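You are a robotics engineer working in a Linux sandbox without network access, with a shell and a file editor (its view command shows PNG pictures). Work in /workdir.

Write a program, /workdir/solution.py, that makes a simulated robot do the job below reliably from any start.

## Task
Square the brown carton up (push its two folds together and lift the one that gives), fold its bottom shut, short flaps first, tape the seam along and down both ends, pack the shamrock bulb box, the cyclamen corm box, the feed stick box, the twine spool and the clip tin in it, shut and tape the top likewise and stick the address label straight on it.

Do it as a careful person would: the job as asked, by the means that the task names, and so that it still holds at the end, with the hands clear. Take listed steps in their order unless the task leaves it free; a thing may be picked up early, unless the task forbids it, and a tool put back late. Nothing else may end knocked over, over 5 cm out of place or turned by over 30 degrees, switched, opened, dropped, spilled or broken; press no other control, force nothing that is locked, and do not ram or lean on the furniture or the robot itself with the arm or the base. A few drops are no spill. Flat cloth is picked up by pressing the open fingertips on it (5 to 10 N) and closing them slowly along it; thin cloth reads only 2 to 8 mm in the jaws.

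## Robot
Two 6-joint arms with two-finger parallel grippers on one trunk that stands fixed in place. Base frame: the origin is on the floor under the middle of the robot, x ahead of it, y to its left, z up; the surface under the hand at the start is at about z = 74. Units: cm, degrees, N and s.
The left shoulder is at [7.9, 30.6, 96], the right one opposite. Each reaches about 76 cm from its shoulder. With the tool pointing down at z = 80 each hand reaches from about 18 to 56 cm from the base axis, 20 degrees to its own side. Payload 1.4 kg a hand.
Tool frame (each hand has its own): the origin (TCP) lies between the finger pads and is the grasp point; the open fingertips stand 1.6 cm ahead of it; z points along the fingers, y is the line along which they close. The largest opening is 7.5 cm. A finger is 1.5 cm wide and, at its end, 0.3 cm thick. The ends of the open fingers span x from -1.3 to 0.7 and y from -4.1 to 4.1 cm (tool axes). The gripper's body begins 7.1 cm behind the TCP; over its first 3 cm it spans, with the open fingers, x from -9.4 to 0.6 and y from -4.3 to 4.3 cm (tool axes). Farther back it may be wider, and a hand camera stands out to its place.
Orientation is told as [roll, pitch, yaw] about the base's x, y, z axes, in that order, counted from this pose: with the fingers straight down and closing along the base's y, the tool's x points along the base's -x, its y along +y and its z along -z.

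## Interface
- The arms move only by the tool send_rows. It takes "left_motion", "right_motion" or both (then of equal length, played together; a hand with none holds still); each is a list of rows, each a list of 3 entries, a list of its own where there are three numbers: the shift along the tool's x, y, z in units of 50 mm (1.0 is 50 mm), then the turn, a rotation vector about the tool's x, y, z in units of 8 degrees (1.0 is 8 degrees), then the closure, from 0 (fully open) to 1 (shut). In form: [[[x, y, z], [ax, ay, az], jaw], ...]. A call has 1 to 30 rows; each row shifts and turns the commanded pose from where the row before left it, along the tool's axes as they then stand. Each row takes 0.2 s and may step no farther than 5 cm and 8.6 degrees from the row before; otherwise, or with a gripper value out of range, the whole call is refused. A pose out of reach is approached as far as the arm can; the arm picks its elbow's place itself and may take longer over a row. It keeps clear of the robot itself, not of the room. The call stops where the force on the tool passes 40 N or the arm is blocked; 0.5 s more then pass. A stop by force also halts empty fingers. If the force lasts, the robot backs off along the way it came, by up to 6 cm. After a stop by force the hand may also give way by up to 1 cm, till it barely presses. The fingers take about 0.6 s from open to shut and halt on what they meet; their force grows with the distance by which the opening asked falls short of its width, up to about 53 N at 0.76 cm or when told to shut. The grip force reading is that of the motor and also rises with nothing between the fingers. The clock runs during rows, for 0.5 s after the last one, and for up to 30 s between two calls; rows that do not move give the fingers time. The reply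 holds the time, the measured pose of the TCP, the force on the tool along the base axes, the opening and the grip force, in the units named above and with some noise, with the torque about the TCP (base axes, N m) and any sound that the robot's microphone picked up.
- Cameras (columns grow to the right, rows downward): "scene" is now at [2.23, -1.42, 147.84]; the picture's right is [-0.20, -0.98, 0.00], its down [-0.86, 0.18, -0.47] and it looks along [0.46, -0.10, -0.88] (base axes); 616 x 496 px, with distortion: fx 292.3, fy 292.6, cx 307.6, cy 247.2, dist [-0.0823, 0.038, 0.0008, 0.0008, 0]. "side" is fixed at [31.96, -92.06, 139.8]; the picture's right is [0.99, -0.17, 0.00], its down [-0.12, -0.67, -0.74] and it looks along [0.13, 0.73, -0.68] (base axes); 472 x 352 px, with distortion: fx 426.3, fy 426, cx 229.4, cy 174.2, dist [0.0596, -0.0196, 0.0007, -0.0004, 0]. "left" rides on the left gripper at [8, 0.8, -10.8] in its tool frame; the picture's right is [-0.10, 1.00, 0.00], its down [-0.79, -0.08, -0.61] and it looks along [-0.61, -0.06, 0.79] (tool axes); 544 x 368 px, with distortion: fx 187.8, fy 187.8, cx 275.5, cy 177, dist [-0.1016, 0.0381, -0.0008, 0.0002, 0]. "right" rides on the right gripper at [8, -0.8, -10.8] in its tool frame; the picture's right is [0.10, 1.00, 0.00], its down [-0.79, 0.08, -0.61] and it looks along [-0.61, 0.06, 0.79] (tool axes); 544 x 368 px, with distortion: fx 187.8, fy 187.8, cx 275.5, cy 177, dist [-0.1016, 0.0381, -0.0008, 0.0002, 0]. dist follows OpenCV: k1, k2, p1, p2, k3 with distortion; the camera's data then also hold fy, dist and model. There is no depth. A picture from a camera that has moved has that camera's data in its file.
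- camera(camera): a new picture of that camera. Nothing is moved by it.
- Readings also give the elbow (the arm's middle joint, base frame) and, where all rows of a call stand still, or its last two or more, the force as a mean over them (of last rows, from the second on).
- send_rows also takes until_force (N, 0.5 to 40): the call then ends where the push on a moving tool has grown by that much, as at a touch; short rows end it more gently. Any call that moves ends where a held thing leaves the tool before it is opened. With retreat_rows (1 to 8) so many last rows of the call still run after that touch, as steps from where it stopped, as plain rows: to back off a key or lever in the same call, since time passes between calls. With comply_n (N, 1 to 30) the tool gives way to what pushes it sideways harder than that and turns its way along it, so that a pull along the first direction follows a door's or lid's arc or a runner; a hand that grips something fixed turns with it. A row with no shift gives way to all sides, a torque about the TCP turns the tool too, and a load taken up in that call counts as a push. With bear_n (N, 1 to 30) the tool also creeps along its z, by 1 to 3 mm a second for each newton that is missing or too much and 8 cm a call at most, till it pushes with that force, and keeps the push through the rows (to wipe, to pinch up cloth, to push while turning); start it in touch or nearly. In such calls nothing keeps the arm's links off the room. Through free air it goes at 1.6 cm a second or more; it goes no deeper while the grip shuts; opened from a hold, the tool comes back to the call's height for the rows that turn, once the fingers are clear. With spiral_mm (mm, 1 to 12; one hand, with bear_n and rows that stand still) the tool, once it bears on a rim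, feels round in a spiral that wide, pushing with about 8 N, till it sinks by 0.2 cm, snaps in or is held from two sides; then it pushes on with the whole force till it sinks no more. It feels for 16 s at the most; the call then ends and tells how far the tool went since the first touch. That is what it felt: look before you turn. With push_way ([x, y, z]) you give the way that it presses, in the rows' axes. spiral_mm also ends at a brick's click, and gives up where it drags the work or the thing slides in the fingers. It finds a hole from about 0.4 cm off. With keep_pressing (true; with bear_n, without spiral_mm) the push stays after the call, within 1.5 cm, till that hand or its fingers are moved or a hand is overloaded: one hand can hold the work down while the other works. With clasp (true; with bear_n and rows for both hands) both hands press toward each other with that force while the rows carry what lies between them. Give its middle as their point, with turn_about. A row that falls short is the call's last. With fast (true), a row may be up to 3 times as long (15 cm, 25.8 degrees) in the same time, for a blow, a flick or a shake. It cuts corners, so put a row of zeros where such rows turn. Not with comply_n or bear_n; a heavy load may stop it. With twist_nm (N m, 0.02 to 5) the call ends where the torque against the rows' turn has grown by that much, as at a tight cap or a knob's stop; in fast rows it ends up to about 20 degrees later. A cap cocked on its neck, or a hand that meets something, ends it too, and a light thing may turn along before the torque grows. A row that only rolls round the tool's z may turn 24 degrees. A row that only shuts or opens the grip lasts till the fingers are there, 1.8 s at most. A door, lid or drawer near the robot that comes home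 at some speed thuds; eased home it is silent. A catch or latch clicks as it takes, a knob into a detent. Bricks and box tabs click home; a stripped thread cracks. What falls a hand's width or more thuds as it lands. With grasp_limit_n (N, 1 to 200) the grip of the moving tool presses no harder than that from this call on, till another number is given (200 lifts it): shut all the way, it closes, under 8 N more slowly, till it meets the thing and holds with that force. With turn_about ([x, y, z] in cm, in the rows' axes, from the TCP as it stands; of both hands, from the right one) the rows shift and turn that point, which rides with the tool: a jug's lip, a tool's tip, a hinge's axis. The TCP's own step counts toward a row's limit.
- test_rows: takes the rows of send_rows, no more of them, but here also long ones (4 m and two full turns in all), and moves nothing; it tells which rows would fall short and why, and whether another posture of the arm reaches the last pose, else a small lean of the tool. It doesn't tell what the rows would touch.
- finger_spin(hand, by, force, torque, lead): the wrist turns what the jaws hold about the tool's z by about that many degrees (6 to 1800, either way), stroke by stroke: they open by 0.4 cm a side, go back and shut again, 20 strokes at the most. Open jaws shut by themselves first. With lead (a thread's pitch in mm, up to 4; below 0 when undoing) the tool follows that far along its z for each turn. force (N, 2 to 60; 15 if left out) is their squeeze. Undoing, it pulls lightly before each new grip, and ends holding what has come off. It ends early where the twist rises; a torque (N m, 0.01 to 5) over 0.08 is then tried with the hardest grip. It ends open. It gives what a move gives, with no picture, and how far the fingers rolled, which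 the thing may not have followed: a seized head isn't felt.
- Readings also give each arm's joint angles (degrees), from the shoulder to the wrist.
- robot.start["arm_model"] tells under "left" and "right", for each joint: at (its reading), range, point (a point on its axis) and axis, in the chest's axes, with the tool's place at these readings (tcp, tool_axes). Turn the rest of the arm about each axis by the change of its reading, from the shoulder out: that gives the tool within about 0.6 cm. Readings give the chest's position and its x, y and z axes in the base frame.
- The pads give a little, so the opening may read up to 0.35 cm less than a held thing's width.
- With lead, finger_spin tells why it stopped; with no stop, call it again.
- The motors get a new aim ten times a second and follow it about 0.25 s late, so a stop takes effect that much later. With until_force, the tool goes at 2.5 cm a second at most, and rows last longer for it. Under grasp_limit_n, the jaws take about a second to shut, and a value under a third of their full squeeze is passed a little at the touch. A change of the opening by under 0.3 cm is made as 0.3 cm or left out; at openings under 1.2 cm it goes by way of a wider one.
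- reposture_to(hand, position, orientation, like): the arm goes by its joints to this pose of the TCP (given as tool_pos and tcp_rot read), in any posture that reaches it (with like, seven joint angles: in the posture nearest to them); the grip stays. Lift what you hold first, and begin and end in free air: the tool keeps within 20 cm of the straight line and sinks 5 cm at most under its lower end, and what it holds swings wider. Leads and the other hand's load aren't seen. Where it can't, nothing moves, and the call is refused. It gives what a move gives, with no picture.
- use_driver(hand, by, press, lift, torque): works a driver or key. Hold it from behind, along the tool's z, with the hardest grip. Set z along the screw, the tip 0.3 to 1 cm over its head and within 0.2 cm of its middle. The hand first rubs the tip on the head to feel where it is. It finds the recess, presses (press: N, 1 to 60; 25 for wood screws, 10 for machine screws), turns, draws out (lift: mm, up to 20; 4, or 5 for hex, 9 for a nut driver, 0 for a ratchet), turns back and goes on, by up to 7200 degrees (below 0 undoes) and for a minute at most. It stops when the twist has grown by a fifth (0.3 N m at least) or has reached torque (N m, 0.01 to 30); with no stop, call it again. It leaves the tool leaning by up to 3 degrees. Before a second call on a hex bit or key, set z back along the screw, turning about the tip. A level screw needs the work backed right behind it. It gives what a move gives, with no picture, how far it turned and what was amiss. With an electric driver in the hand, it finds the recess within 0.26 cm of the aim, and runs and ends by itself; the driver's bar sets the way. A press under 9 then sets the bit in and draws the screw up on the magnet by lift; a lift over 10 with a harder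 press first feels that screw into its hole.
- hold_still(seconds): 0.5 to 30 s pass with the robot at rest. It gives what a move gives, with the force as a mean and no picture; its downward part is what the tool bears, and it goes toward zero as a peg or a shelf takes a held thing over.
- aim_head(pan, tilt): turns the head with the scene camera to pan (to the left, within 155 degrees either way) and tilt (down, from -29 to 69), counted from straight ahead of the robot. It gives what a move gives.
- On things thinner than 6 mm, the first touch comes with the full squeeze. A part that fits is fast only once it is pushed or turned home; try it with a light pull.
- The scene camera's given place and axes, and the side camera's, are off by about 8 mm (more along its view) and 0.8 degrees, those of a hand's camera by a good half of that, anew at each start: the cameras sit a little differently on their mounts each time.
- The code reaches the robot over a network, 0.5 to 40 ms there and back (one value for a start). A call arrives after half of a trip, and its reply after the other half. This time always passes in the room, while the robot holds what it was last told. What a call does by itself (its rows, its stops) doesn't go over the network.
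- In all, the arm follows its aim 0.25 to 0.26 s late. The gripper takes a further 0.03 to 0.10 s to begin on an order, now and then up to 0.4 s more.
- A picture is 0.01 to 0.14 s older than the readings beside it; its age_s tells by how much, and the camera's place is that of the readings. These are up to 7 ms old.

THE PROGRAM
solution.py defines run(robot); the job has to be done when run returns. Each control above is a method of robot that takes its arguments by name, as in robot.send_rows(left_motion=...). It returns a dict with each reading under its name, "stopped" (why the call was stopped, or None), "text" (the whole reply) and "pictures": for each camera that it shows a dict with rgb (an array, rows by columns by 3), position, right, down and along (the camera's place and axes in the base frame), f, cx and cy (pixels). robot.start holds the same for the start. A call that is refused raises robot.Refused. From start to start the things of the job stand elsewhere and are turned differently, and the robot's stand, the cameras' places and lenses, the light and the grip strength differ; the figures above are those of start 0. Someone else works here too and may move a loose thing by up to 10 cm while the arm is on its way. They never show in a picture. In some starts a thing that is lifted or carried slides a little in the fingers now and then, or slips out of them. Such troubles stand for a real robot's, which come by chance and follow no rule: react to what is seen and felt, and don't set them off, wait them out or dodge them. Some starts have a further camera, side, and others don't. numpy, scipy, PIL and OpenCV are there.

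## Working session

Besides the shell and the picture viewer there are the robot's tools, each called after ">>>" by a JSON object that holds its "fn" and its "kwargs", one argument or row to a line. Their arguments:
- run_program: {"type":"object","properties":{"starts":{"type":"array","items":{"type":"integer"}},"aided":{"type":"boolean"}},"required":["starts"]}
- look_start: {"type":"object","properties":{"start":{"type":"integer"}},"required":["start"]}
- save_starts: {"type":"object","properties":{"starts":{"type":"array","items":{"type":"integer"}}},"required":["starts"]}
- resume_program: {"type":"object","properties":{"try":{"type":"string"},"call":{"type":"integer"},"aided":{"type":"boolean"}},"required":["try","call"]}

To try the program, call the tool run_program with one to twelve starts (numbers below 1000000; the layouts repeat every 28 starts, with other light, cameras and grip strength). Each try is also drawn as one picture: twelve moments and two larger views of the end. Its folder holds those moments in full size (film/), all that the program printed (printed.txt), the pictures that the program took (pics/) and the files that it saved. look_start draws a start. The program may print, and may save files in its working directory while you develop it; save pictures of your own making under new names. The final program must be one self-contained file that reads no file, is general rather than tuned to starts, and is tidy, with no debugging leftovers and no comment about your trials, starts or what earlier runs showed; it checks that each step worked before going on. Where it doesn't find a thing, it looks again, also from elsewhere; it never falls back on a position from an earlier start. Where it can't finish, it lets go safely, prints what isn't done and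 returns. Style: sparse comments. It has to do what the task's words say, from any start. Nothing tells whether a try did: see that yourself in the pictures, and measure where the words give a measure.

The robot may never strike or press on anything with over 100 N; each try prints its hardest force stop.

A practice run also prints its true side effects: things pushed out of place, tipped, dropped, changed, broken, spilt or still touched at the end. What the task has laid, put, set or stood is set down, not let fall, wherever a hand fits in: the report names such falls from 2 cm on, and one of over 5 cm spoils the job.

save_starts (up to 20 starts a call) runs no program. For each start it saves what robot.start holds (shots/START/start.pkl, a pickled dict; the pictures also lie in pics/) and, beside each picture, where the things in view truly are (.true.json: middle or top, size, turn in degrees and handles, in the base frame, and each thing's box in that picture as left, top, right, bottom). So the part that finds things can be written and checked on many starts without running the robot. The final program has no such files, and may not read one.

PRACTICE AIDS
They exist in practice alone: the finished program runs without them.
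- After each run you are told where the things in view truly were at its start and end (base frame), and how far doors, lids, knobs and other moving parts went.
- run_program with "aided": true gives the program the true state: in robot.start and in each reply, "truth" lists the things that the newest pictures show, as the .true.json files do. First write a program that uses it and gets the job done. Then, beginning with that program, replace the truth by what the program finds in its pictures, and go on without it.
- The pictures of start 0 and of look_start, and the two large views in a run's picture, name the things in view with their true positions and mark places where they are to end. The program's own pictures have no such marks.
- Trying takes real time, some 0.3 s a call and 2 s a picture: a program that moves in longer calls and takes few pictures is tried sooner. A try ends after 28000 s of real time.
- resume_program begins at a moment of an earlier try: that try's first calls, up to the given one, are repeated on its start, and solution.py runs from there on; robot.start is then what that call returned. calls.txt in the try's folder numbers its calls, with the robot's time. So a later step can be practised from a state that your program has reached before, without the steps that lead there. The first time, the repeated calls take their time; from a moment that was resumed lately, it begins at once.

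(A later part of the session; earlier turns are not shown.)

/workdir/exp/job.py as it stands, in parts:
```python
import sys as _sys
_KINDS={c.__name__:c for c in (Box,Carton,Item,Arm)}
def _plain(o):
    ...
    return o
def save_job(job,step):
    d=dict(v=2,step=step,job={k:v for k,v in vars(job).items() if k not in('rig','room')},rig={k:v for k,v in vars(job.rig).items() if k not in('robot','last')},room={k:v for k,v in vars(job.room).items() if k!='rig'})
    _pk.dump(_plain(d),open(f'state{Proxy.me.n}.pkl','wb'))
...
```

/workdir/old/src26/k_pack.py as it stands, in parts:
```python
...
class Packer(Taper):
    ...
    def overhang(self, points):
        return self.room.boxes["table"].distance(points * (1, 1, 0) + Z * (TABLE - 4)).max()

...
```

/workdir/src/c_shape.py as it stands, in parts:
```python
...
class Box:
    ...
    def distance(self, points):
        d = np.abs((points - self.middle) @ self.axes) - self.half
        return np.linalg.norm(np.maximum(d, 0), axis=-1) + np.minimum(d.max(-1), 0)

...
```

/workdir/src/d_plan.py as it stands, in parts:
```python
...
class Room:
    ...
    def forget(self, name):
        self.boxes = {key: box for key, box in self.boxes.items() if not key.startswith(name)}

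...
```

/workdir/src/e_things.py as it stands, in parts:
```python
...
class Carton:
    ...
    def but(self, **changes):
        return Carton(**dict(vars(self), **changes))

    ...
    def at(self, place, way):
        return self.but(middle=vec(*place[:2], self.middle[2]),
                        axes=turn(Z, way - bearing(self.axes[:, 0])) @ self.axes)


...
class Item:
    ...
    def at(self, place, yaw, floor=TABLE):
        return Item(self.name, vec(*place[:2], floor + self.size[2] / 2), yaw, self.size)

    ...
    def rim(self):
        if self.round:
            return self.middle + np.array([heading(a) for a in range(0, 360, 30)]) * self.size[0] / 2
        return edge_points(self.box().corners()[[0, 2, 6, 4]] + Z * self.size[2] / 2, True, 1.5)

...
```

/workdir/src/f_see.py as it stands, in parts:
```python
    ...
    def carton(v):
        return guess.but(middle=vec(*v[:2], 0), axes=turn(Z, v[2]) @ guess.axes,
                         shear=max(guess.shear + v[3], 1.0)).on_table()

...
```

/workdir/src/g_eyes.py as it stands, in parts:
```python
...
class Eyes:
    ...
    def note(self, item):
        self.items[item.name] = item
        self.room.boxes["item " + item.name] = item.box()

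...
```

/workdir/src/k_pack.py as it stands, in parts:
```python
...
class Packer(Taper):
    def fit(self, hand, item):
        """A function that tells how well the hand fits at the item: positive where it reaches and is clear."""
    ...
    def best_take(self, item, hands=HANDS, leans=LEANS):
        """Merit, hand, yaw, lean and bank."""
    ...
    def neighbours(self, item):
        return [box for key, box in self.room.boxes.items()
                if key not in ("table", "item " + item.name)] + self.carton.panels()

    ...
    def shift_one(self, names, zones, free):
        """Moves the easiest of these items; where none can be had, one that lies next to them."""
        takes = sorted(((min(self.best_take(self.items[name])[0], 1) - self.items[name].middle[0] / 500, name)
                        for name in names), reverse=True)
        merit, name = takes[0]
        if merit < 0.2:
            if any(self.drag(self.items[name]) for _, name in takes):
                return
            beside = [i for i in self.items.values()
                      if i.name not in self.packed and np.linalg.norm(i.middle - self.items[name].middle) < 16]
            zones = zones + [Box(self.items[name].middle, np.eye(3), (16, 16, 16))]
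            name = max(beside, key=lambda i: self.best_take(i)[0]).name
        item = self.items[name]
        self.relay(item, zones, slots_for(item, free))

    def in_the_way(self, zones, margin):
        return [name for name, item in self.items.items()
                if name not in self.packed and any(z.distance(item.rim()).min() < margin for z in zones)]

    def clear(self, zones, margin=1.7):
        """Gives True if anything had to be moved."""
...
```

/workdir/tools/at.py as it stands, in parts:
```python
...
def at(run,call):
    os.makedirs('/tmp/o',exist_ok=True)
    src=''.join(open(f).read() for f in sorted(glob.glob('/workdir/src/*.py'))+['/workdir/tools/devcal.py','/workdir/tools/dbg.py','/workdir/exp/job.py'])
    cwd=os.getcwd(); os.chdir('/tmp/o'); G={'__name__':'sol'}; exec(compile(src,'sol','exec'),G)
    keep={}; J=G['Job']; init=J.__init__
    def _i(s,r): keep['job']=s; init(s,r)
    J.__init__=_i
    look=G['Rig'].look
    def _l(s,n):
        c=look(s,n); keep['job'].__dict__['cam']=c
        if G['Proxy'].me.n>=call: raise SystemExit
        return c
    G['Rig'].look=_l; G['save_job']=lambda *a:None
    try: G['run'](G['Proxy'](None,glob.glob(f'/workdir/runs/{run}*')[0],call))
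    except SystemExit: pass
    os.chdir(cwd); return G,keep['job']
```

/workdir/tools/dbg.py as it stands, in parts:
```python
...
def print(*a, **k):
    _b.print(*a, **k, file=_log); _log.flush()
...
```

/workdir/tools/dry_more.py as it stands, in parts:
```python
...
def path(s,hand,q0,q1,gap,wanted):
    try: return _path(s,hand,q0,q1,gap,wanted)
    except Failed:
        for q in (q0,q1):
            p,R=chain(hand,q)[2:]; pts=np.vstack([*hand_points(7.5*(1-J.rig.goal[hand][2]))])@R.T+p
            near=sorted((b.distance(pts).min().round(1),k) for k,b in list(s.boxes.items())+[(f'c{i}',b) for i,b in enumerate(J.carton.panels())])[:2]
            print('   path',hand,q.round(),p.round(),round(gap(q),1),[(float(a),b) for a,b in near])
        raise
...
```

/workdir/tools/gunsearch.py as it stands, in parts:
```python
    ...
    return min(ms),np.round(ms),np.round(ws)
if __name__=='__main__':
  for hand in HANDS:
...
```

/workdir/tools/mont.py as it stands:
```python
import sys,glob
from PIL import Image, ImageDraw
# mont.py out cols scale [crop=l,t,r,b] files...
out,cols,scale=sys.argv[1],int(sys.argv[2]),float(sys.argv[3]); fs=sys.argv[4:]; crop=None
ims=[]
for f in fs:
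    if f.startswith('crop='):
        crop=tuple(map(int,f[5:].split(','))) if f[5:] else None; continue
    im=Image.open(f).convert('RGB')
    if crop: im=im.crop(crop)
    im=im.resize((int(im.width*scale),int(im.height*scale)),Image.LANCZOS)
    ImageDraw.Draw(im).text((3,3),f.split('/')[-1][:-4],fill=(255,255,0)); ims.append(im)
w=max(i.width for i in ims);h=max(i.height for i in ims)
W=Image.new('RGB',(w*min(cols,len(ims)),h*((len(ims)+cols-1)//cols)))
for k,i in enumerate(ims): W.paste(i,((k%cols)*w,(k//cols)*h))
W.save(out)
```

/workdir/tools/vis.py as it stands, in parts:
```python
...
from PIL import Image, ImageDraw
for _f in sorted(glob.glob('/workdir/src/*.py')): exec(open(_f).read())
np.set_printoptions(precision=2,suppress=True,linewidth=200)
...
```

>>> {"fn": "run_program", "kwargs": {
  "starts": [264],
  "aided": true
}}

```text
start 264: the program ran to its end; ended at 1113 s after 430 calls; force stops 0; side effects: none; picture: runs/138_start264/film.png
truly, at the start (base frame, cm): shamrock bulb box middle [43.8, -1.5, 76.0], turned -69.0 degrees; brown carton inside top [44.3, -24.5, 82.8], turned -89.0 degrees; cyclamen corm box middle [52.9, -3.2, 76.0], turned -85.0 degrees; feed stick box middle [44.7, 16.3, 75.2], turned -8.0 degrees; twine spool middle [55.8, 20.2, 75.9], turned 107.0 degrees; clip tin middle [43.0, 7.8, 75.5], turned -4.0 degrees; address label middle [62.0, 4.6, 81.5], turned -87.0 degrees; brown carton left bottom flap middle [39.7, -21.1, 74.9], turned to 0.0 degrees (shut 90.0, open 0.0); brown carton front bottom flap middle [39.4, -24.6, 74.2], turned to 0.0 degrees (shut 90.0, open 0.0); brown carton left wall middle [48.7, -21.0, 74.9], turned to 2.0 degrees (shut 90.0, open 0.0); label feeder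 middle [64.6, 4.7, 77.7], turned -87.0 degrees; brown carton back bottom flap middle [39.6, -41.6, 75.2], turned to 0.0 degrees (shut 90.0, open 0.0); brown carton left top flap middle [57.7, -20.9, 74.9], turned to 0.0 degrees (shut 90.0, open 0.0); brown carton front top flap middle [58.2, -24.4, 74.2], turned to 0.0 degrees (shut 90.0, open 0.0); brown carton back wall middle [49.0, -41.5, 75.2], turned to 178.0 degrees (shut 90.0, open 0.0)
truly, at the end (base frame, cm): brown carton middle [51.5, -15.3, 79.2], turned -80.0 degrees; shamrock bulb box middle [48.1, -21.8, 76.7], turned -79.0 degrees; brown carton inside top [42.9, -16.9, 74.8], turned -80.0 degrees; cyclamen corm box middle [41.8, -23.3, 76.7], turned -79.0 degrees; feed stick box middle [46.5, -9.9, 75.9], turned -79.0 degrees; twine spool middle [41.4, -15.8, 76.3], turned -155.0 degrees; clip tin middle [40.1, -9.9, 76.2], turned -27.0 degrees; address label middle [62.0, 4.6, 81.5], turned -87.0 degrees; brown carton left top flap middle [40.7, -4.7, 88.2], turned to -0.0 degrees (shut 90.0, open 0.0); brown carton back top flap middle [34.3, -18.0, 88.6], turned to 0.5 degrees (shut 90.0, open 0.0); brown carton front top flap middle [51.4, -15.3, 88.6], turned to 0.4 degrees (shut 90.0, open 0.0); brown carton left wall middle [40.7, -4.7, 79.2], turned to 91.3 degrees (shut 90.0, open 0.0); brown carton right top flap middle [45.0, -28.6, 88.2], turned to -0.0 degrees (shut 90.0, open 0.0); brown carton back wall middle [34.3, -18.0, 79.2], turned to 88.7 degrees (shut 90.0, open 0.0); brown carton left bottom flap middle [41.4, -8.9, 74.6], turned to 89.8 degrees (shut 90.0, open 0.0); brown carton back bottom flap middle [38.6, -17.2, 74.2], turned to 90.1 degrees (shut 90.0, open 0.0)
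truly, parts that move: brown carton left bottom flap turns from 90 (shut) to 0 (open) degrees: 0 at the start, 0 to 128.3 on the way, 89.8 at the end; brown carton front bottom flap turns from 90 (shut) to 0 (open) degrees: 0 at the start, 0 to 90.3 on the way, 90.1 at the end; brown carton left wall turns from 90 (shut) to 0 (open) degrees: 2 at the start, 2 to 135 on the way, 91.3 at the end; brown carton back bottom flap turns from 90 (shut) to 0 (open) degrees: 0 at the start, 0 to 90.3 on the way, 90.1 at the end; brown carton left top flap turns from 90 (shut) to 0 (open) degrees: 0 at the start, 0 to 0 on the way, -0 at the end; brown carton front top flap turns from 90 (shut) to 0 (open) degrees: 0 at the start, 0 to 4.4 on the way, 0.4 at the end; brown carton back wall turns from 90 (shut) to 0 (open) degrees: 178 at the start, 45 to 178 on the way, 88.7 at the end; brown carton back top flap turns from 90 (shut) to 0 (open) degrees: 0 at the start, -3.4 to 0.6 on the way, 0.5 at the end
```

```bash
cd /workdir && cat src/*.py > solution.py; grep -E "SHIFT|Trouble|=== " runs/138_start264/log.txt | cut -c1-420; ls runs/138_start264 | tr '\n' ' '
```

```text
=== STEP 0 finding the things at call 0 clock 0 cpu 1
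=== STEP 1 squaring the carton at call 48 clock 110 cpu 8
#48 SHIFT {'shamrock bulb box': ([43.6, -1.6, 76.0], np.float64(1.74), np.float64(-2.7)), 'cyclamen corm box': ([53.0, -3.3, 76.0], np.float64(0.58), np.float64(-4.3)), 'feed stick box': ([44.7, 16.4, 75.2], np.float64(1.03), np.float64(16.2)), 'twine spool': ([55.8, 20.2, 75.9], 2.5, np.float64(20.0)), 'clip tin': ([43.1, 7.8, 75.5], 2.35, np.float64(7.0))} ['shamrock bulb box', 'cyclamen corm box']
#59 SHIFT {'shamrock bulb box': ([40.2, 27.0, 76.0], 2.5, np.float64(26.4)), 'cyclamen corm box': ([53.0, -3.3, 76.0], np.float64(0.92), np.float64(-4.3)), 'feed stick box': ([44.7, 16.4, 75.2], np.float64(1.03), np.float64(16.2)), 'twine spool': ([55.8, 20.2, 75.9], 2.5, np.float64(20.0)), 'clip tin': ([43.1, 7.8, 75.5], 2.5, np.float64(7.0))} ['cyclamen corm box']
=== STEP 2 standing the carton up at call 105 clock 284 cpu 22
=== STEP 3 folding the bottom flaps at call 142 clock 351 cpu 28
=== STEP 4 shutting and taping the bottom at call 160 clock 407 cpu 31
=== STEP 5 turning the carton over at call 238 clock 608 cpu 45
#263 SHIFT {'shamrock bulb box': ([40.2, 27.0, 76.0], 2.5, np.float64(11.0)), 'cyclamen corm box': ([50.3, 4.6, 76.0], np.float64(-0.32), np.float64(-5.7)), 'feed stick box': ([44.7, 16.4, 75.2], np.float64(1.03), np.float64(0.8)), 'twine spool': ([55.8, 20.2, 75.9], 2.5, np.float64(8.1)), 'clip tin': ([43.1, 7.8, 75.5], np.float64(1.42), np.float64(-3.5))} ['cyclamen corm box', 'clip tin']
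#273 SHIFT {'shamrock bulb box': ([40.2, 27.0, 76.0], 2.5, np.float64(11.0)), 'cyclamen corm box': ([50.3, 4.6, 76.0], np.float64(-0.32), np.float64(-5.7)), 'feed stick box': ([44.7, 16.4, 75.2], np.float64(2.25), np.float64(0.8)), 'twine spool': ([55.8, 20.2, 75.9], 2.35, np.float64(8.1)), 'clip tin': ([65.2, 22.0, 75.5], 2.2, np.float64(13.5))} ['cyclamen corm box']
#279 SHIFT {'shamrock bulb box': ([40.2, 27.0, 76.0], 2.5, np.float64(11.0)), 'cyclamen corm box': ([45.4, 4.4, 76.0], 2.2, np.float64(-5.8)), 'feed stick box': ([44.7, 16.4, 75.2], np.float64(2.39), np.float64(0.8)), 'twine spool': ([55.8, 20.2, 75.9], 2.35, np.float64(8.1)), 'clip tin': ([65.2, 22.0, 75.5], 2.2, np.float64(13.5))} ['cyclamen corm box']
#289 SHIFT {'shamrock bulb box': ([40.2, 27.0, 76.0], 2.35, np.float64(11.3)), 'cyclamen corm box': ([50.3, 27.0, 76.0], np.float64(1.75), np.float64(11.1)), 'feed stick box': ([44.7, 16.4, 75.2], np.float64(2.39), np.float64(0.7)), 'twine spool': ([55.8, 20.2, 75.9], np.float64(1.96), np.float64(7.9)), 'clip tin': ([65.2, 22.0, 75.5], 2.2, np.float64(13.4))} ['feed stick box']
=== STEP 6 packing at call 323 clock 816 cpu 73
#323 SHIFT {'shamrock bulb box': ([40.2, 27.0, 76.0], 2.35, 99), 'cyclamen corm box': ([50.3, 27.0, 76.0], np.float64(1.75), 99), 'feed stick box': ([40.2, 14.5, 75.2], 2.5, 99), 'twine spool': ([55.8, 20.2, 75.9], np.float64(1.96), 99), 'clip tin': ([65.2, 22.0, 75.5], 2.2, 99)} ['shamrock bulb box']
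#347 SHIFT {'cyclamen corm box': ([50.3, 27.0, 76.0], 2.1, 99), 'feed stick box': ([40.2, 14.5, 75.2], 2.5, 99), 'twine spool': ([55.8, 20.2, 75.9], np.float64(1.96), 99), 'clip tin': ([65.2, 22.0, 75.5], 2.2, 99)} ['cyclamen corm box']
#381 SHIFT {'twine spool': ([55.8, 20.2, 75.9], 2.35, 99), 'clip tin': ([65.2, 22.0, 75.5], 2.2, 99)} ['twine spool']
#406 SHIFT {'clip tin': ([65.2, 22.0, 75.5], 2.2, 99)} ['clip tin']
=== DONE at call 430 clock 1113
calls.txt film film.png log.txt pics printed.txt rec.pkl shift263.pkl shift273.pkl shift279.pkl shift289.pkl shift323.pkl shift347.pkl shift381.pkl shift406.pkl shift48.pkl shift59.pkl solution.py state0.pkl state105.pkl state142.pkl state160.pkl state238.pkl state323.pkl state430.pkl state48.pkl 
```

```bash
cd /workdir && cat tools/dryall.sh tools/fuzz.sh; ls tools; sed -n 1,80p tools/dry.py 2>/dev/null | cut -c1-220; ls runs/137_start264/pics | grep scene | grep png | tr '\n' ' '
```

```text
#!/bin/bash
cd /workdir; export OMP_NUM_THREADS=1 OPENBLAS_NUM_THREADS=1
L=${2:-"[n for n in range(28) if n not in (5,14)]"}
python3 tools/dry2.py "$L[::2]" $1 > /tmp/d0.txt 2>&1 & python3 tools/dry2.py "$L[1::2]" $1 > /tmp/d1.txt 2>&1; wait; cat /tmp/d0.txt /tmp/d1.txt
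#!/bin/bash
# usage: fuzz.sh upto seeds...
cd /workdir; export OMP_NUM_THREADS=1 OPENBLAS_NUM_THREADS=1; U=$1; shift
for s in "$@"; do SEED=$s nice python3 tools/dry2.py "[n for n in range(28) if n not in (5,14)]" $U > /tmp/fuzz$s.txt 2>&1; done
at.py
ax.py
cal.py
casts.py
clasp.py
cracks.py
dbg.py
devcal.py
drawlay.py
dry.py
dry2.py
dry_more.py
dryall.sh
errors.pkl
fuzz.sh
grip.py
guns.py
guns.txt
gunsearch.py
heard.py
inhand.py
items.py
itemset.py
labels.py
last.sh
layouts.py
lg.sh
ls_starts.py
meet.py
mk.sh
mkm.sh
mont.py
off.py
offline.sh
packed.py
reach.py
rollfit.py
sc.sh
seg.sh
snd.py
sub.py
sum.sh
tables.pkl
tables.py
tr.sh
trace.py
unused.py
vis.py
wrap.py
zoom.py
"""Runs solution.py with an ideal fake robot (no physics) to catch planning errors."""
import sys,os,runpy,pickle,numpy as np,time
os.makedirs('/tmp/dry',exist_ok=True); os.chdir('/tmp/dry')
G=runpy.run_path('/workdir/solution.py'); g=G['run'].__globals__; g['DRY']=True
class Fake:
    Refused=RuntimeError
    def __init__(s,start): s.start=start; s.pose=None
    def state(s):
        rig=g['Rig'].me
        r=dict(rig.last); r.update(stopped=None,text='',pictures=s.start['pictures']); return r
    def send_rows(s,**k):
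        r=s.state(); rig=g['Rig'].me
        for h in g['HANDS']:
            if h+'_motion' in k:
                p,R=s.at.get(h) or rig.cmd[h]; p=p.copy(); low=99
                for d,w,j in k[h+'_motion']:
                    p=p+R@np.array(d)*5; R=R@g['from_rotvec'](np.array(w)*8); low=min(low,g['margin'](h,p,R))
                if low<4: g['print'](f'!! {h} margin {low:.0f} at',p.round(1),g['solve_arm'](h,p,R)[0].round())
                s.at[h]=(p,R); r[h+'_tool_pos']=p; r[h+'_tcp_rot']=g['to_rpy'](R); r[h+'_opening']=max(7.5*(1-j),s.hold.get(h,0))
        return r
    at={}; hold={}
    def camera(s,camera): return dict(pictures=s.start['pictures'],truth=[],text='')
    def hold_still(s,seconds): return s.state()
    def aim_head(s,pan,tilt): return s.state()
old=g['Rig'].__init__
def init(self,robot): old(self,robot); g['Rig'].me=self
g['Rig'].__init__=init
g['show']=lambda *a,**k:None; g['true_carton']=lambda c:c
n=sys.argv[1] if len(sys.argv)>1 else '4'
start=pickle.load(open(f'/workdir/shots/{n}/start.pkl','rb'))
sys.path.insert(0,'/workdir/tools'); from layouts import layout
start['truth']=list(layout(n).values())
t=time.time(); G['run'](Fake(start)); print(''.join(l[:200].rstrip()+'\n' for l in open('log.txt') if not l.startswith('    ') ),f'{time.time()-t:.0f}s')
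000_scene.png 008_scene.png 065_scene.png 101_scene.png 118_scene.png 135_scene.png 140_scene.png 149_scene.png 152_scene.png 161_scene.png 164_scene.png 173_scene.png 180_scene.png 182_scene.png 193_scene.png 211_scene.png 220_scene.png 222_scene.png 231_scene.png 237_scene.png 244_scene.png 272_scene.png 276_scene.png 285_scene.png 288_scene.png 297_scene.png 315_scene.png 412_scene.png 417_scene.png 418_scene.png 422_scene.png 431_scene.png 435_scene.png 444_scene.png 478_scene.png 512_scene.png 524_scene.png 550_scene.png 575_scene.png 580_scene.png 582_scene.png 592_scene.png 595_scene.png 604_scene.png 607_scene.png 616_scene.png 618_scene.png 627_scene.png 633_scene.png 640_scene.png 667_scene.png 671_scene.png 672_scene.png 681_scene.png 697_scene.png 698_scene.png 
```

```bash
cd /workdir && grep -n "class Rig" -A45 src/b_rig.py | cut -c1-160; grep -n "class Eyes" -A22 src/g_eyes.py; grep -n "def note" -A8 src/*.py; grep -n "def see_item" -A22 src/g_eyes.py; grep -n "feeder label" src/*.py
```

```text
122:class Rig:
123-    """Turns way points in true coordinates into rows."""
124-
125-    def __init__(self, robot):
126-        self.robot = robot
127-        self.last = robot.start
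128-        self.arms = {h: Arm(h) for h in HANDS}
129-        self.head_error = np.zeros(6)
130-        self.heard = ""
131-        self.cmd = {h: self.reading(h) for h in HANDS}
132-        self.doubts = {h: (self.cmd[h][0], 0 * SCATTER) for h in HANDS}
133-        self.goal = {}
134-        for h in HANDS:
135-            self.sync(h, 0.0)
136-
137-    def sync(self, hand, jaw=None):
138-        self.goal[hand] = [*self.pose(hand), self.goal[hand][2] if jaw is None else jaw, NO_PUSH]
139-
140-    def settle(self, hand):
141-        """Near its limits the robot may change its aim unasked; a Kalman filter follows that from rests in free air."""
142-        if self.arms[hand].weight[0].any():
143-            return
144-        (p0, R0), (p, R), (at, doubt) = self.cmd[hand], self.reading(hand), self.doubts[hand]
145-        lever = np.eye(6)
146-        lever[:3, 3:] = np.radians(np.cross(np.eye(3), p - at)).T
147-        doubt, miss = lever @ doubt @ lever.T + 0.025 * SCATTER, np.r_[p - p0, rotvec(R @ R0.T)]
148-        if miss @ np.linalg.solve(doubt + SCATTER, miss) > 22:
149-            doubt = doubt + 25 * SCATTER
150-        gain = doubt @ np.linalg.inv(doubt + SCATTER)
151-        self.cmd[hand] = p0 + gain[:3] @ miss, from_rotvec(gain[3:] @ miss) @ R0
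152-        self.doubts[hand] = p, doubt - gain @ doubt
153-
154-    def reading(self, hand):
155-        return np.array(self.last[hand + "_tool_pos"], float), rpy(*self.last[hand + "_tcp_rot"])
156-
157-    def pose(self, hand):
158-        return self.arms[hand].true_pose(*self.reading(hand))
159-
160-    def opening(self, hand):
161-        return self.last[hand + "_opening"]
162-
163-    def look(self, name):
164-        cam = Camera(self.robot.camera(camera=name)["pictures"][name])
165-        cam.name, cam.given = name, (cam.pos, cam.R)
166-        if name in HANDS:
167-            cam.reading, cam.opening = self.reading(name), self.opening(name)
21:class Eyes:
22-    """What is known of the things, and the looks that keep it true."""
23-
24-    def __init__(self, robot):
25-        self.rig = Rig(robot)
26-        self.room = Room(self.rig)
27-        self.carton = self.gun = self.home = self.grip = self.feeder = self.table = self.sought = None
28-        self.items, self.packed, self.loads = {}, {}, {}
29-        self.tumbled, self.taped, self.gun_edge = set(), set(), 0
30-
31-    def take_up(self, hand, name, points, put_back):
32-        """Notes what the hand holds, its outline in the tool's frame, and how to be rid of it."""
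33-        self.loads[hand], self.room.held[hand] = (name, self.rig.opening(hand), put_back), points
34-
35-    def unload(self, hand):
36-        self.loads.pop(hand, None)
37-        self.rig.arms[hand].weight = NO_PUSH
38-        self.room.held[hand] = np.zeros((0, 3))
39-
40-    def slipped(self, hand):
41-        stop = self.rig.last["stopped"] or ""
42-        return hand in self.loads and (self.rig.opening(hand) < self.loads[hand][1] - 1.5
43-                                       or f"({hand} hand): the held thing left" in stop)
src/g_eyes.py:154:    def note(self, item):
src/g_eyes.py-155-        self.items[item.name] = item
src/g_eyes.py-156-        self.room.boxes["item " + item.name] = item.box()
src/g_eyes.py-157-
src/g_eyes.py-158-    def see_carton(self, *guesses, reach=4.0):
src/g_eyes.py-159-        """Measures the carton where it is expected or, failing that, farther round."""
src/g_eyes.py-160-        guesses = guesses or [self.carton]
src/g_eyes.py-161-        self.carton = guesses[0]
src/g_eyes.py-162-        for attempt, (far, turns) in enumerate(((reach, 14), (13, 35), (20, 60))):
148:    def see_item(self, name, cam, near, reach):
149-        item = find_item(cam, name, near, reach, self.hidden(cam), name in self.tumbled)
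150-        if item:
151-            self.note(item)
152-        return item is not None
153-
154-    def note(self, item):
155-        self.items[item.name] = item
156-        self.room.boxes["item " + item.name] = item.box()
157-
158-    def see_carton(self, *guesses, reach=4.0):
159-        """Measures the carton where it is expected or, failing that, farther round."""
160-        guesses = guesses or [self.carton]
161-        self.carton = guesses[0]
162-        for attempt, (far, turns) in enumerate(((reach, 14), (13, 35), (20, 60))):
163-            cam = self.rig.look("scene")
164-            shears = [c.but(shear=c.shear + more) for c in guesses
165-                      for more in (0, -25, 20)[:3 if attempt and c.limp and c.shear > 70 else 1]]
166-            fits = [track(cam, c, far, turns, 12 * (c.limp and c.shear > 5)) for c in shears]
167-            carton, seen, wrong = max(fits, key=lambda fit: fit[1] - 3 * fit[2] - mislit(cam, fit[0]))
168-            if seen > (0.18 if moved(guesses[0], carton) < 2 else 0.3) and wrong < 0.12:
169-                self.carton = carton
170-                return carton
src/f_see.py:322:            "feeder label": Box(top - Z * under / 2, axes, LABEL + Z * under)}
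src/g_eyes.py:129:                  for key, b in self.room.boxes.items() if not key.startswith(("table", "item", "feeder label", *but))]
src/k_pack.py:27:        overhead = self.room.boxes["feeder label"].distance(item.rim()).min()
src/l_label.py:43:        self.room.forget("feeder label")
src/m_job.py:49:                            for key in ("feeder", "feeder label")])
```

```bash
cd /workdir && python3 tools/mont.py v/a.png 3 1.6 crop=40,90,400,300 runs/137_start264/pics/{288,297,315,412,417,444}_scene.png && cat > tools/shiftsim.py <<'X'
"""Offline: plays the clearing loop on a saved state, moving items only in the model."""
import sys, os, pickle, glob, numpy as np
os.makedirs('/tmp/ss', exist_ok=True); os.chdir('/tmp/ss')
SRC = os.environ.get('SRC', '/workdir/src')
code = ''.join(open(f).read() for f in sorted(glob.glob(SRC + '/*.py')))
g = {'__name__': 'sol'}; exec(code, g)
job_src = open('/workdir/exp/job.py').read()
exec(job_src[:job_src.index('def save_job')], g)
np.set_printoptions(precision=1, suppress=True)
def load(path):
    d = g['_live'](pickle.load(open(path, 'rb')))
    class R: start = pickle.load(open('/workdir/shots/12/start.pkl', 'rb'))
    job = g['Job'](R)
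    vars(job).update(d['job']); vars(job.rig).update(d['rig']); vars(job.room).update(d['room'])
    job.moves = []
    job.rest = job.go = job.must = job.seek = lambda *a, **k: None
    def pick(hand, item, yaw, lean, bank=0):
        job.last_merit = job.fit(hand, item)(yaw, lean, bank); return True
    job.pick = pick
    def set_down(hand, item, p, R):
        job.moves.append(f"{item.name.split()[0]}{job.items[item.name].middle[:2]}>{item.middle[:2]}m{job.last_merit:.1f}"); job.note(item)
    job.set_down = set_down
    old = job.drag
    def drag(item):
        r = False if job.nodrag else old(item)
        if r: job.moves.append(f"drag {item.name.split()[0]}>{job.items[item.name].middle[:2]}")
        return r
    job.drag = drag; job.nodrag = False
    return job, d
if __name__ == '__main__':
    rng = np.random.default_rng(1)
    for k in range(int(sys.argv[2])):
        job, d = load(sys.argv[1])
        if k > 1:
            for i in list(job.items.values()): job.note(i.at(i.middle + np.r_[rng.normal(0, .5, 2), 0], i.yaw + rng.normal(0, 4)))
            job.carton = job.carton.but(middle=job.carton.middle + np.r_[rng.normal(0, 1, 2), 0])
        job.nodrag = k == 1
        try: job.clear(d['zones'], 0.8); end = 'ok'
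        except Exception as e: end = repr(e)
        print(k, end, len(job.moves), ' | '.join(job.moves[:7]), flush=True)
X
time python3 tools/shiftsim.py /workdir/runs/138_start264/shift263.pkl 12
```

```text
0 ok 3 clip[43.1  7.8]>[65.2 22. ]m1.9 | drag cyclamen>[45.3  4.6] | cyclamen[45.3  4.6]>[50.3 27. ]m2.5
1 ok 3 clip[43.1  7.8]>[65.2 22. ]m1.9 | feed[44.7 16.4]>[40.2 17. ]m2.4 | cyclamen[50.3  4.6]>[48.9 24.2]m-0.3
2 ok 3 clip[42.7  7.7]>[65.2 19.5]m1.5 | drag cyclamen>[44.6  5. ] | cyclamen[44.6  5. ]>[50.3 27. ]m2.5
3 ok 5 drag clip>[39.4  5.7] | clip[39.4  5.7]>[65.2 19.5]m2.5 | feed[45.2 15.1]>[40.2 17. ]m2.5 | drag cyclamen>[45.3  4.4] | cyclamen[45.3  4.4]>[50.2 27. ]m2.5
4 ok 4 feed[44.1 16.1]>[40.2 17. ]m1.0 | clip[43.1  7.6]>[65.2 19.5]m2.0 | drag cyclamen>[44.5  4.6] | cyclamen[44.5  4.6]>[50.3 27. ]m2.5
5 ok 4 clip[42.5  7.9]>[65.2 22. ]m1.9 | feed[44.7 15.8]>[40.2 17. ]m2.5 | drag cyclamen>[45.7  4. ] | cyclamen[45.7  4. ]>[50.3 27. ]m2.5
6 ok 3 clip[43.5  7.9]>[65.2 17. ]m1.9 | drag cyclamen>[45.1  4.2] | cyclamen[45.1  4.2]>[65.2 27. ]m2.5
7 ok 4 clip[43.1  7.1]>[65.2 19.5]m2.0 | feed[44.8 16.4]>[40.2 17. ]m2.1 | drag cyclamen>[45.5  4.8] | cyclamen[45.5  4.8]>[52.7 27. ]m2.5
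8 ok 3 clip[43.1  7.8]>[65.2 22. ]m2.1 | drag cyclamen>[45.5  4.1] | cyclamen[45.5  4.1]>[50.2 27. ]m2.5
9 ok 3 feed[44.2 15.8]>[40.2 17. ]m0.6 | clip[43.3  7.6]>[65.2 19.5]m1.8 | cyclamen[49.   4.9]>[52.7 27. ]m1.2
10 ok 4 clip[43.2  7.2]>[65.2 19.5]m1.8 | feed[44.7 16.4]>[40.2 14.5]m2.2 | drag cyclamen>[44.7  4. ] | cyclamen[44.7  4. ]>[50.2 27. ]m2.5
11 ok 3 clip[43.4  8.8]>[67.7 19.5]m1.0 | drag cyclamen>[44.7  4.6] | cyclamen[44.7  4.6]>[62.7 27. ]m2.5
real	0m39.228s
user	0m39.179s
sys	0m0.096s
```

View /workdir/v/a.png

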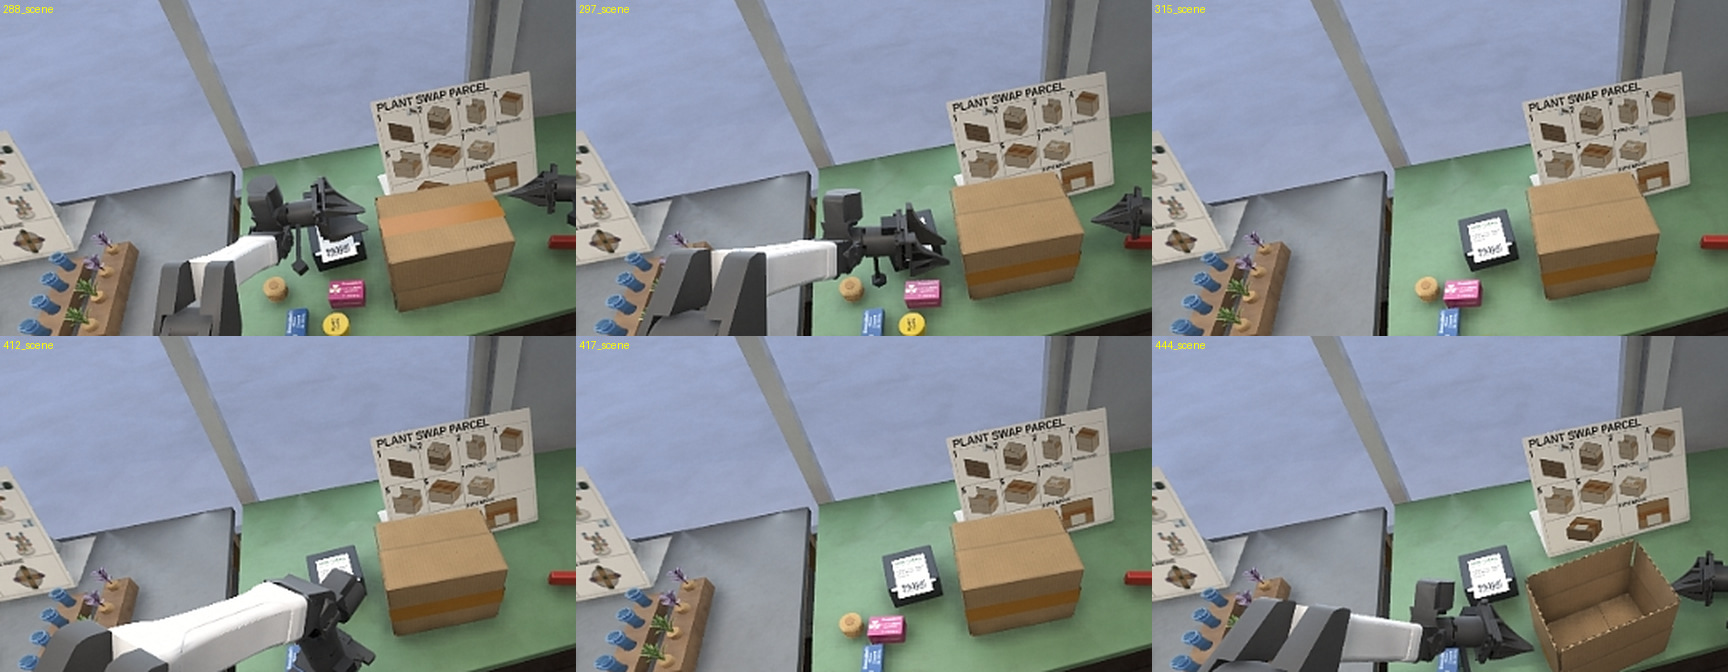

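```bash
cd /workdir && python3 - <<'X'
p='src/k_pack.py'; s=open(p).read()
old=s[s.index("            beside = [i for i in self.items.values()"):s.index("        item = self.items[name]\n        self.relay")]
new='''            around = Box(self.items[name].middle, np.eye(3), (16, 16, 16))
            zones = zones + [around]
            name = max(self.in_the_way([around], 2), key=lambda other: self.best_take(self.items[other])[0])
'''
open(p,'w').write(s.replace(old,new))
X
diff old/src27/k_pack.py src/k_pack.py
cat > tools/shiftfuzz.py <<'X'
import sys; sys.path.insert(0,'/workdir/tools')
from shiftsim import *
for k in range(int(sys.argv[2])):
    rng=np.random.default_rng(k); job,d=load(sys.argv[1]); items=list(job.items.values()); job.room.forget('item')
    for i in items:
        while True:
            t=i.at(np.r_[rng.uniform(38,60),rng.uniform(0,27),0],rng.uniform(-90,90))
            if job.overhang(t.rim())<-0.3 and min(b.distance(t.rim()).min() for b in job.neighbours(t))>1.2: break
        job.note(t)
    try: job.clear(d['zones'],0.8); end='ok'
    except Exception as e: end=str(e)
    low=min([float(m.split(']m')[1]) for m in job.moves if ']m' in m]+[9])
    print(k,end,len(job.moves),low,flush=True)
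X
export OMP_NUM_THREADS=1 OPENBLAS_NUM_THREADS=1
(SRC=/workdir/old/src27 timeout 550 python3 tools/shiftfuzz.py /workdir/runs/138_start264/shift263.pkl 90 > /tmp/f_old.txt 2>&1 &  timeout 550 python3 tools/shiftfuzz.py /workdir/runs/138_start264/shift263.pkl 90 > /tmp/f_new.txt 2>&1; wait); wc -l /tmp/f_old.txt /tmp/f_new.txt; diff -y --suppress-common-lines /tmp/f_old.txt /tmp/f_new.txt; echo; grep -vc " ok " /tmp/f_old.txt /tmp/f_new.txt; awk '$NF<0 || $2!="ok"' /tmp/f_new.txt
```

```text
205,208c205,207
<             beside = [i for i in self.items.values()
<                       if i.name not in self.packed and np.linalg.norm(i.middle - self.items[name].middle) < 16]
<             zones = zones + [Box(self.items[name].middle, np.eye(3), (16, 16, 16))]
<             name = max(beside, key=lambda i: self.best_take(i)[0]).name
---
>             around = Box(self.items[name].middle, np.eye(3), (16, 16, 16))
>             zones = zones + [around]
>             name = max(self.in_the_way([around], 2), key=lambda other: self.best_take(self.items[other])[0])
  90 /tmp/f_old.txt
  90 /tmp/f_new.txt
 180 total
29 the work place could not be cleared 12 1.8		      |	29 ok 4 1.2

/tmp/f_old.txt:3
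/tmp/f_new.txt:2
15 no place was found to set the feed stick box 1 2.1
22 no place was found to set the shamrock bulb box 1 1.8
```

```bash
cd /workdir && cat > /tmp/two.py <<'X'
import sys; sys.path.insert(0,'/workdir/tools')
from shiftsim import *
for k in (15,22):
    rng=np.random.default_rng(k); job,d=load('/workdir/runs/138_start264/shift263.pkl'); items=list(job.items.values()); job.room.forget('item')
    for i in items:
        while True:
            t=i.at(np.r_[rng.uniform(38,60),rng.uniform(0,27),0],rng.uniform(-90,90))
            if job.overhang(t.rim())<-0.3 and min(b.distance(t.rim()).min() for b in job.neighbours(t))>1.2: break
        job.note(t)
    try: job.clear(d['zones'],0.8); end='ok'
    except Exception as e: end=str(e)
    print(k,end,job.moves, 'table',job.table)
    print('  blocking',job.in_the_way(d['zones'],0.8))
    for i in job.items.values(): print('  ',i.name,i.middle,round(i.yaw),np.round(job.best_take(i)[0],1),job.best_take(i)[1:])
X
python3 /tmp/two.py
```

```text
15 no place was found to set the feed stick box ['twine[42.4  7. ]>[60.2 27. ]m2.1'] table [34.7 30. ]
  blocking ['feed stick box']
   shamrock bulb box [53.2 22.  76. ] -28 1.6 ('left', np.float64(-28.006783597285796), 40, 0)
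   cyclamen corm box [39.  15.4 76. ] -64 2.5 ('left', np.float64(-63.67582318975245), 0, 0)
   feed stick box [50.9  6.7 75.2] 54 0.5 ('right', np.float64(44.0249570023349), 50, 0)
   twine spool [60.2 27.  75.9] 20 2.2 ('left', np.int64(40), 30, 0)
   clip tin [42.5 25.2 75.5] 89 2.1 ('left', np.float64(289.26407951948283), 40, 0)
22 no place was found to set the shamrock bulb box ['cyclamen[52.4 12.4]>[67.7 19.5]m1.8'] table [34.7 30. ]
  blocking ['shamrock bulb box']
   shamrock bulb box [46.1  5.4 76. ] -74 2.4 ('left', np.float64(-74.0594928129698), 15, 0)
   cyclamen corm box [67.7 19.5 76. ] -40 2.1 ('left', np.int64(-40), 40, 0)
   feed stick box [56.7 22.6 75.2] -81 1.7 ('left', np.float64(99.25897814554668), 0, 0)
   twine spool [46.1 24.7 75.9] -20 2.5 ('left', np.float64(40.127487853281735), 0, 0)
   clip tin [42.9 18.5 75.5] 36 2.2 ('left', np.float64(255.88343952276395), 15, 0)
```

```bash
cd /workdir && cat src/*.py > solution.py && python3 -m py_compile solution.py && cp -r src old/src28 && cp solution.py old/final_139.py && python3 tools/unused.py; awk 'length>120' solution.py | wc -l; ls runs | sed 's/.*start//' | sort -nu | awk '$1>255' | tr '\n' ' '; echo; ls shots | sort -n | awk '$1>255' | tr '\n' ' '
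```

```text
unused Camera printed
unused Camera sheen
unused run
0
258 260 261 262 263 264 265 267 269 270 272 273 1007 1011 1038 1042 1056 1060 
1000 1001 1002 1003 1004 1005 1006 1007 1008 1009 1010 1011 1012 1013 1014 1015 1016 1017 1018 1019 1020 1021 1022 1023 1024 1025 1026 1027 1028 1029 1030 1031 1032 1033 1034 1035 1036 1037 1038 1039 1040 1041 1042 1043 1044 1045 1046 1047 1048 1049 1050 1051 1052 1053 1054 1055 1056 1057 1058 1059 1060 1061 1062 1063 1064 1065 1066 1067 1068 1069 1070 1071 1072 1073 1074 1075 1076 1077 1078 1079 
```

```bash
cd /workdir && grep -n "printed\|sheen" solution.py
```

```text
195:    def printed(self):
202:    def sheen(self):
1009:    colours = ("green", "sheen") if colour == "green" and cam.name in HANDS else (colour,)
1010:    others, least = (("white", "printed"), 0.12) if colour == "green" else (("white",), 0.3)
```

>>> {"fn": "run_program", "kwargs": {
  "starts": [292,274,275,276,277,278,279,280,281,282,283,284]
}}

```text
start 292: the program ran to its end; ended at 1589 s after 624 calls; force stops 0; side effects: none; picture: runs/139_start292/film.png
truly, at the start (base frame, cm): brown carton middle [48.8, -24.5, 74.2], turned -89.0 degrees; shamrock bulb box middle [43.8, -1.5, 76.0], turned -69.0 degrees; brown carton inside top [44.3, -24.6, 82.8], turned -89.0 degrees; cyclamen corm box middle [52.9, -3.2, 76.0], turned -85.0 degrees; feed stick box middle [44.7, 16.2, 75.2], turned -8.0 degrees; twine spool middle [55.8, 20.2, 75.9], turned 106.0 degrees; clip tin middle [43.0, 7.8, 75.5], turned -4.0 degrees; address label middle [62.0, 4.5, 81.5], turned -87.0 degrees; brown carton left bottom flap middle [39.7, -21.1, 74.9], turned to 0.0 degrees (shut 90.0, open 0.0); brown carton front bottom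 flap middle [39.4, -24.6, 74.2], turned to 0.0 degrees (shut 90.0, open 0.0); brown carton left wall middle [48.7, -21.0, 74.9], turned to 2.0 degrees (shut 90.0, open 0.0); brown carton back bottom flap middle [39.6, -41.6, 75.2], turned to 0.0 degrees (shut 90.0, open 0.0); brown carton back wall middle [49.0, -41.5, 75.2], turned to 178.0 degrees (shut 90.0, open 0.0); brown carton left top flap middle [57.7, -20.9, 74.9], turned to 0.0 degrees (shut 90.0, open 0.0); brown carton front top flap middle [58.2, -24.4, 74.2], turned to 0.0 degrees (shut 90.0, open 0.0); spider plantlet middle [54.9, 58.3, 79.8], turned 90.0 degrees
truly, at the end (base frame, cm): shamrock bulb box middle [51.2, -19.1, 76.7], turned -40.0 degrees; brown carton inside top [44.4, -18.3, 74.8], turned -41.0 degrees; cyclamen corm box middle [47.6, -24.6, 76.7], turned 142.0 degrees; feed stick box middle [42.6, -10.7, 75.9], turned 138.0 degrees; twine spool middle [42.8, -18.9, 76.3], turned 63.0 degrees; clip tin middle [38.0, -15.0, 76.2], turned 5.0 degrees; address label middle [40.7, -20.6, 84.5], turned -130.0 degrees; brown carton back wall middle [38.7, -24.9, 79.3], turned to 90.1 degrees (shut 90.0, open 0.0); spider plantlet middle [54.9, 58.3, 79.8], turned 90.0 degrees; brown carton back top flap middle [41.5, -21.6, 84.3], turned to 90.2 degrees (shut 90.0, open 0.0); brown carton right top flap middle [50.3, -23.5, 83.9], turned to 90.0 degrees (shut 90.0, open 0.0); spider plantlet middle [61.9, 58.3, 79.8], turned 90.0 degrees
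truly, parts that move: brown carton left bottom flap turns from 90 (shut) to 0 (open) degrees: 0 at the start, 0 to 130.6 on the way, 89.7 at the end; brown carton front bottom flap turns from 90 (shut) to 0 (open) degrees: 0 at the start, -0.7 to 90.3 on the way, 89.9 at the end; brown carton left wall turns from 90 (shut) to 0 (open) degrees: 2 at the start, 2 to 135 on the way, 89.9 at the end; brown carton back bottom flap turns from 90 (shut) to 0 (open) degrees: 0 at the start, 0 to 90.3 on the way, 89.9 at the end; brown carton back wall turns from 90 (shut) to 0 (open) degrees: 178 at the start, 45 to 178 on the way, 90.1 at the end; brown carton left top flap turns from 90 (shut) to 0 (open) degrees: 0 at the start, 0 to 128.7 on the way, 90 at the end; brown carton front top flap turns from 90 (shut) to 0 (open) degrees: 0 at the start, 0 to 90.3 on the way, 90.2 at the end; brown carton back top flap turns from 90 (shut) to 0 (open) degrees: 0 at the start, -2 to 90.3 on the way, 90.2 at the end
Trouble in packing: the twine spool has slipped from the left hand.
Trouble in packing: the clip tin has slipped from the left hand.
Trouble in packing: the feed stick box has slipped from the right hand.
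The parcel is packed, taped and labelled.

start 274: the program ran to its end; ended at 1516 s after 585 calls; force stops 0; side effects: none; picture: runs/139_start274/film.png
truly, at the start (base frame, cm): shamrock bulb box middle [32.6, 2.1, 76.0], turned -173.0 degrees; brown carton inside top [40.0, -21.5, 82.8], turned -90.0 degrees; cyclamen corm box middle [43.8, -2.7, 76.0], turned 130.0 degrees; feed stick box middle [31.0, 14.8, 75.2], turned 34.0 degrees; twine spool middle [43.9, 17.0, 75.9], turned 64.0 degrees; clip tin middle [60.2, 10.9, 75.5], turned 3.0 degrees; address label middle [54.0, -1.0, 81.5], turned -90.0 degrees; brown carton left bottom flap middle [35.5, -18.0, 74.9], turned to 0.0 degrees (shut 90.0, open 0.0); brown carton front bottom flap middle [35.1, -21.5, 74.2], turned to 0.0 degrees (shut 90.0, open 0.0); spider plantlet middle [44.9, 58.3, 79.8], turned 90.0 degrees; brown carton back bottom flap middle [35.1, -38.5, 75.2], turned to 0.0 degrees (shut 90.0, open 0.0); brown carton left wall middle [44.5, -18.0, 74.9], turned to 2.0 degrees (shut 90.0, open 0.0); brown carton back wall middle [44.5, -38.5, 75.2], turned to 178.0 degrees (shut 90.0, open 0.0); spider plantlet middle [51.9, 58.3, 79.8], turned 90.0 degrees; brown carton left top flap middle [53.5, -18.0, 74.9], turned to 0.0 degrees (shut 90.0, open 0.0); brown carton front top flap middle [53.9, -21.5, 74.2], turned to 0.0 degrees (shut 90.0, open 0.0)
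truly, at the end (base frame, cm): brown carton middle [50.0, -19.2, 79.2], turned -49.0 degrees; shamrock bulb box middle [49.8, -26.7, 76.7], turned 129.0 degrees; brown carton inside top [43.5, -24.8, 74.8], turned -49.0 degrees; cyclamen corm box middle [45.4, -31.2, 76.7], turned 132.0 degrees; feed stick box middle [42.0, -17.2, 75.9], turned 134.0 degrees; twine spool middle [37.0, -20.8, 76.6], turned 175.0 degrees; clip tin middle [41.4, -25.4, 75.8], turned 34.0 degrees; address label middle [39.7, -26.3, 84.5], turned -139.0 degrees; spider plantlet middle [44.9, 58.3, 79.8], turned 90.0 degrees; brown carton back wall middle [36.8, -30.4, 79.2], turned to 89.9 degrees (shut 90.0, open 0.0); brown carton back top flap middle [40.1, -27.6, 84.3], turned to 90.2 degrees (shut 90.0, open 0.0); spider plantlet middle [51.9, 58.3, 79.8], turned 90.0 degrees; red tape gun middle [45.3, -64.6, 76.9], turned 10.0 degrees; brown carton right top flap middle [48.6, -30.8, 83.9], turned to 90.0 degrees (shut 90.0, open 0.0); blue vial middle [46.5, 69.0, 78.1], turned 90.0 degrees; brown carton left top flap middle [38.3, -18.8, 83.9], turned to 90.0 degrees (shut 90.0, open 0.0)
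truly, parts that move: brown carton left bottom flap turns from 90 (shut) to 0 (open) degrees: 0 at the start, 0 to 135.6 on the way, 89.7 at the end; brown carton front bottom flap turns from 90 (shut) to 0 (open) degrees: 0 at the start, -0.8 to 90.3 on the way, 90 at the end; brown carton back bottom flap turns from 90 (shut) to 0 (open) degrees: 0 at the start, 0 to 90.3 on the way, 90 at the end; brown carton left wall turns from 90 (shut) to 0 (open) degrees: 2 at the start, 2 to 135 on the way, 90.1 at the end; brown carton back wall turns from 90 (shut) to 0 (open) degrees: 178 at the start, 45 to 178 on the way, 89.9 at the end; brown carton left top flap turns from 90 (shut) to 0 (open) degrees: 0 at the start, 0 to 127.9 on the way, 90 at the end; brown carton front top flap turns from 90 (shut) to 0 (open) degrees: 0 at the start, -1 to 90.3 on the way, 90.2 at the end; brown carton back top flap turns from 90 (shut) to 0 (open) degrees: 0 at the start, -4.4 to 90.3 on the way, 90.2 at the end
Trouble in shutting and taping the bottom: the tape does not run all the way.
The parcel is packed, taped and labelled.

start 275: the program ran to its end; ended at 1391 s after 531 calls; force stops 0; side effects: none; picture: runs/139_start275/film.png
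truly, at the start (base frame, cm): brown carton middle [39.5, -8.0, 74.2], turned -71.0 degrees; shamrock bulb box middle [34.4, 37.1, 76.0], turned 129.0 degrees; brown carton inside top [35.3, -9.5, 82.8], turned -71.0 degrees; cyclamen corm box middle [31.7, 14.5, 76.0], turned 91.0 degrees; feed stick box middle [39.5, 18.7, 75.2], turned 87.0 degrees; twine spool middle [44.5, 32.8, 75.9], turned -45.0 degrees; clip tin middle [56.2, 25.7, 75.5], turned -61.0 degrees; address label middle [56.1, 13.2, 81.5], turned -105.0 degrees; brown carton left bottom flap middle [29.8, -7.6, 74.9], turned to 0.0 degrees (shut 90.0, open 0.0); brown carton front bottom flap middle [30.6, -11.1, 74.2], turned to 0.0 degrees (shut 90.0, open 0.0); brown carton left wall middle [38.3, -4.7, 74.9], turned to 2.0 degrees (shut 90.0, open 0.0); brown carton back bottom flap middle [36.1, -27.1, 75.2], turned to 0.0 degrees (shut 90.0, open 0.0); brown carton left top flap middle [46.8, -1.8, 74.9], turned to 0.0 degrees (shut 90.0, open 0.0); brown carton front top flap middle [48.4, -5.0, 74.2], turned to 0.0 degrees (shut 90.0, open 0.0); brown carton back wall middle [45.0, -24.1, 75.2], turned to 178.0 degrees (shut 90.0, open 0.0); label feeder middle [58.6, 12.5, 77.7], turned -105.0 degrees
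truly, at the end (base frame, cm): brown carton middle [49.3, -12.3, 79.2], turned -43.0 degrees; shamrock bulb box middle [50.1, -19.8, 76.7], turned 139.0 degrees; brown carton inside top [43.5, -18.7, 74.8], turned -43.0 degrees; feed stick box middle [41.7, -11.5, 75.9], turned 141.0 degrees; twine spool middle [41.6, -19.3, 76.2], turned 0.0 degrees; clip tin middle [36.9, -15.8, 76.2], turned -43.0 degrees; address label middle [40.7, -21.7, 84.5], turned -131.0 degrees; brown carton back wall middle [37.5, -25.1, 79.2], turned to 89.9 degrees (shut 90.0, open 0.0); red tape gun middle [50.1, -52.4, 76.9], turned 28.0 degrees; brown carton back top flap middle [40.5, -21.9, 84.3], turned to 90.2 degrees (shut 90.0, open 0.0); brown carton right top flap middle [49.2, -24.0, 83.9], turned to 90.0 degrees (shut 90.0, open 0.0); spider plantlet middle [51.9, 73.3, 79.8], turned 90.0 degrees; brown carton back bottom flap middle [40.5, -21.9, 74.2], turned to 90.0 degrees (shut 90.0, open 0.0); brown carton left top flap middle [37.6, -13.4, 83.9], turned to 90.0 degrees (shut 90.0, open 0.0)
truly, parts that move: brown carton left bottom flap turns from 90 (shut) to 0 (open) degrees: 0 at the start, 0 to 130.4 on the way, 89.7 at the end; brown carton front bottom flap turns from 90 (shut) to 0 (open) degrees: 0 at the start, -0.5 to 90.3 on the way, 90 at the end; brown carton left wall turns from 90 (shut) to 0 (open) degrees: 2 at the start, 2 to 135 on the way, 90.1 at the end; brown carton back bottom flap turns from 90 (shut) to 0 (open) degrees: 0 at the start, -0.2 to 90.3 on the way, 90 at the end; brown carton left top flap turns from 90 (shut) to 0 (open) degrees: 0 at the start, 0 to 126.7 on the way, 90 at the end; brown carton front top flap turns from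 90 (shut) to 0 (open) degrees: 0 at the start, 0 to 90.3 on the way, 90.2 at the end; brown carton back wall turns from 90 (shut) to 0 (open) degrees: 178 at the start, 45 to 178 on the way, 89.9 at the end; brown carton back top flap turns from 90 (shut) to 0 (open) degrees: 0 at the start, -1.4 to 90.3 on the way, 90.2 at the end
The parcel is packed, taped and labelled.

start 276: the program ran to its end; ended at 1258 s after 498 calls; force stops 0; side effects: none; picture: runs/139_start276/film.png
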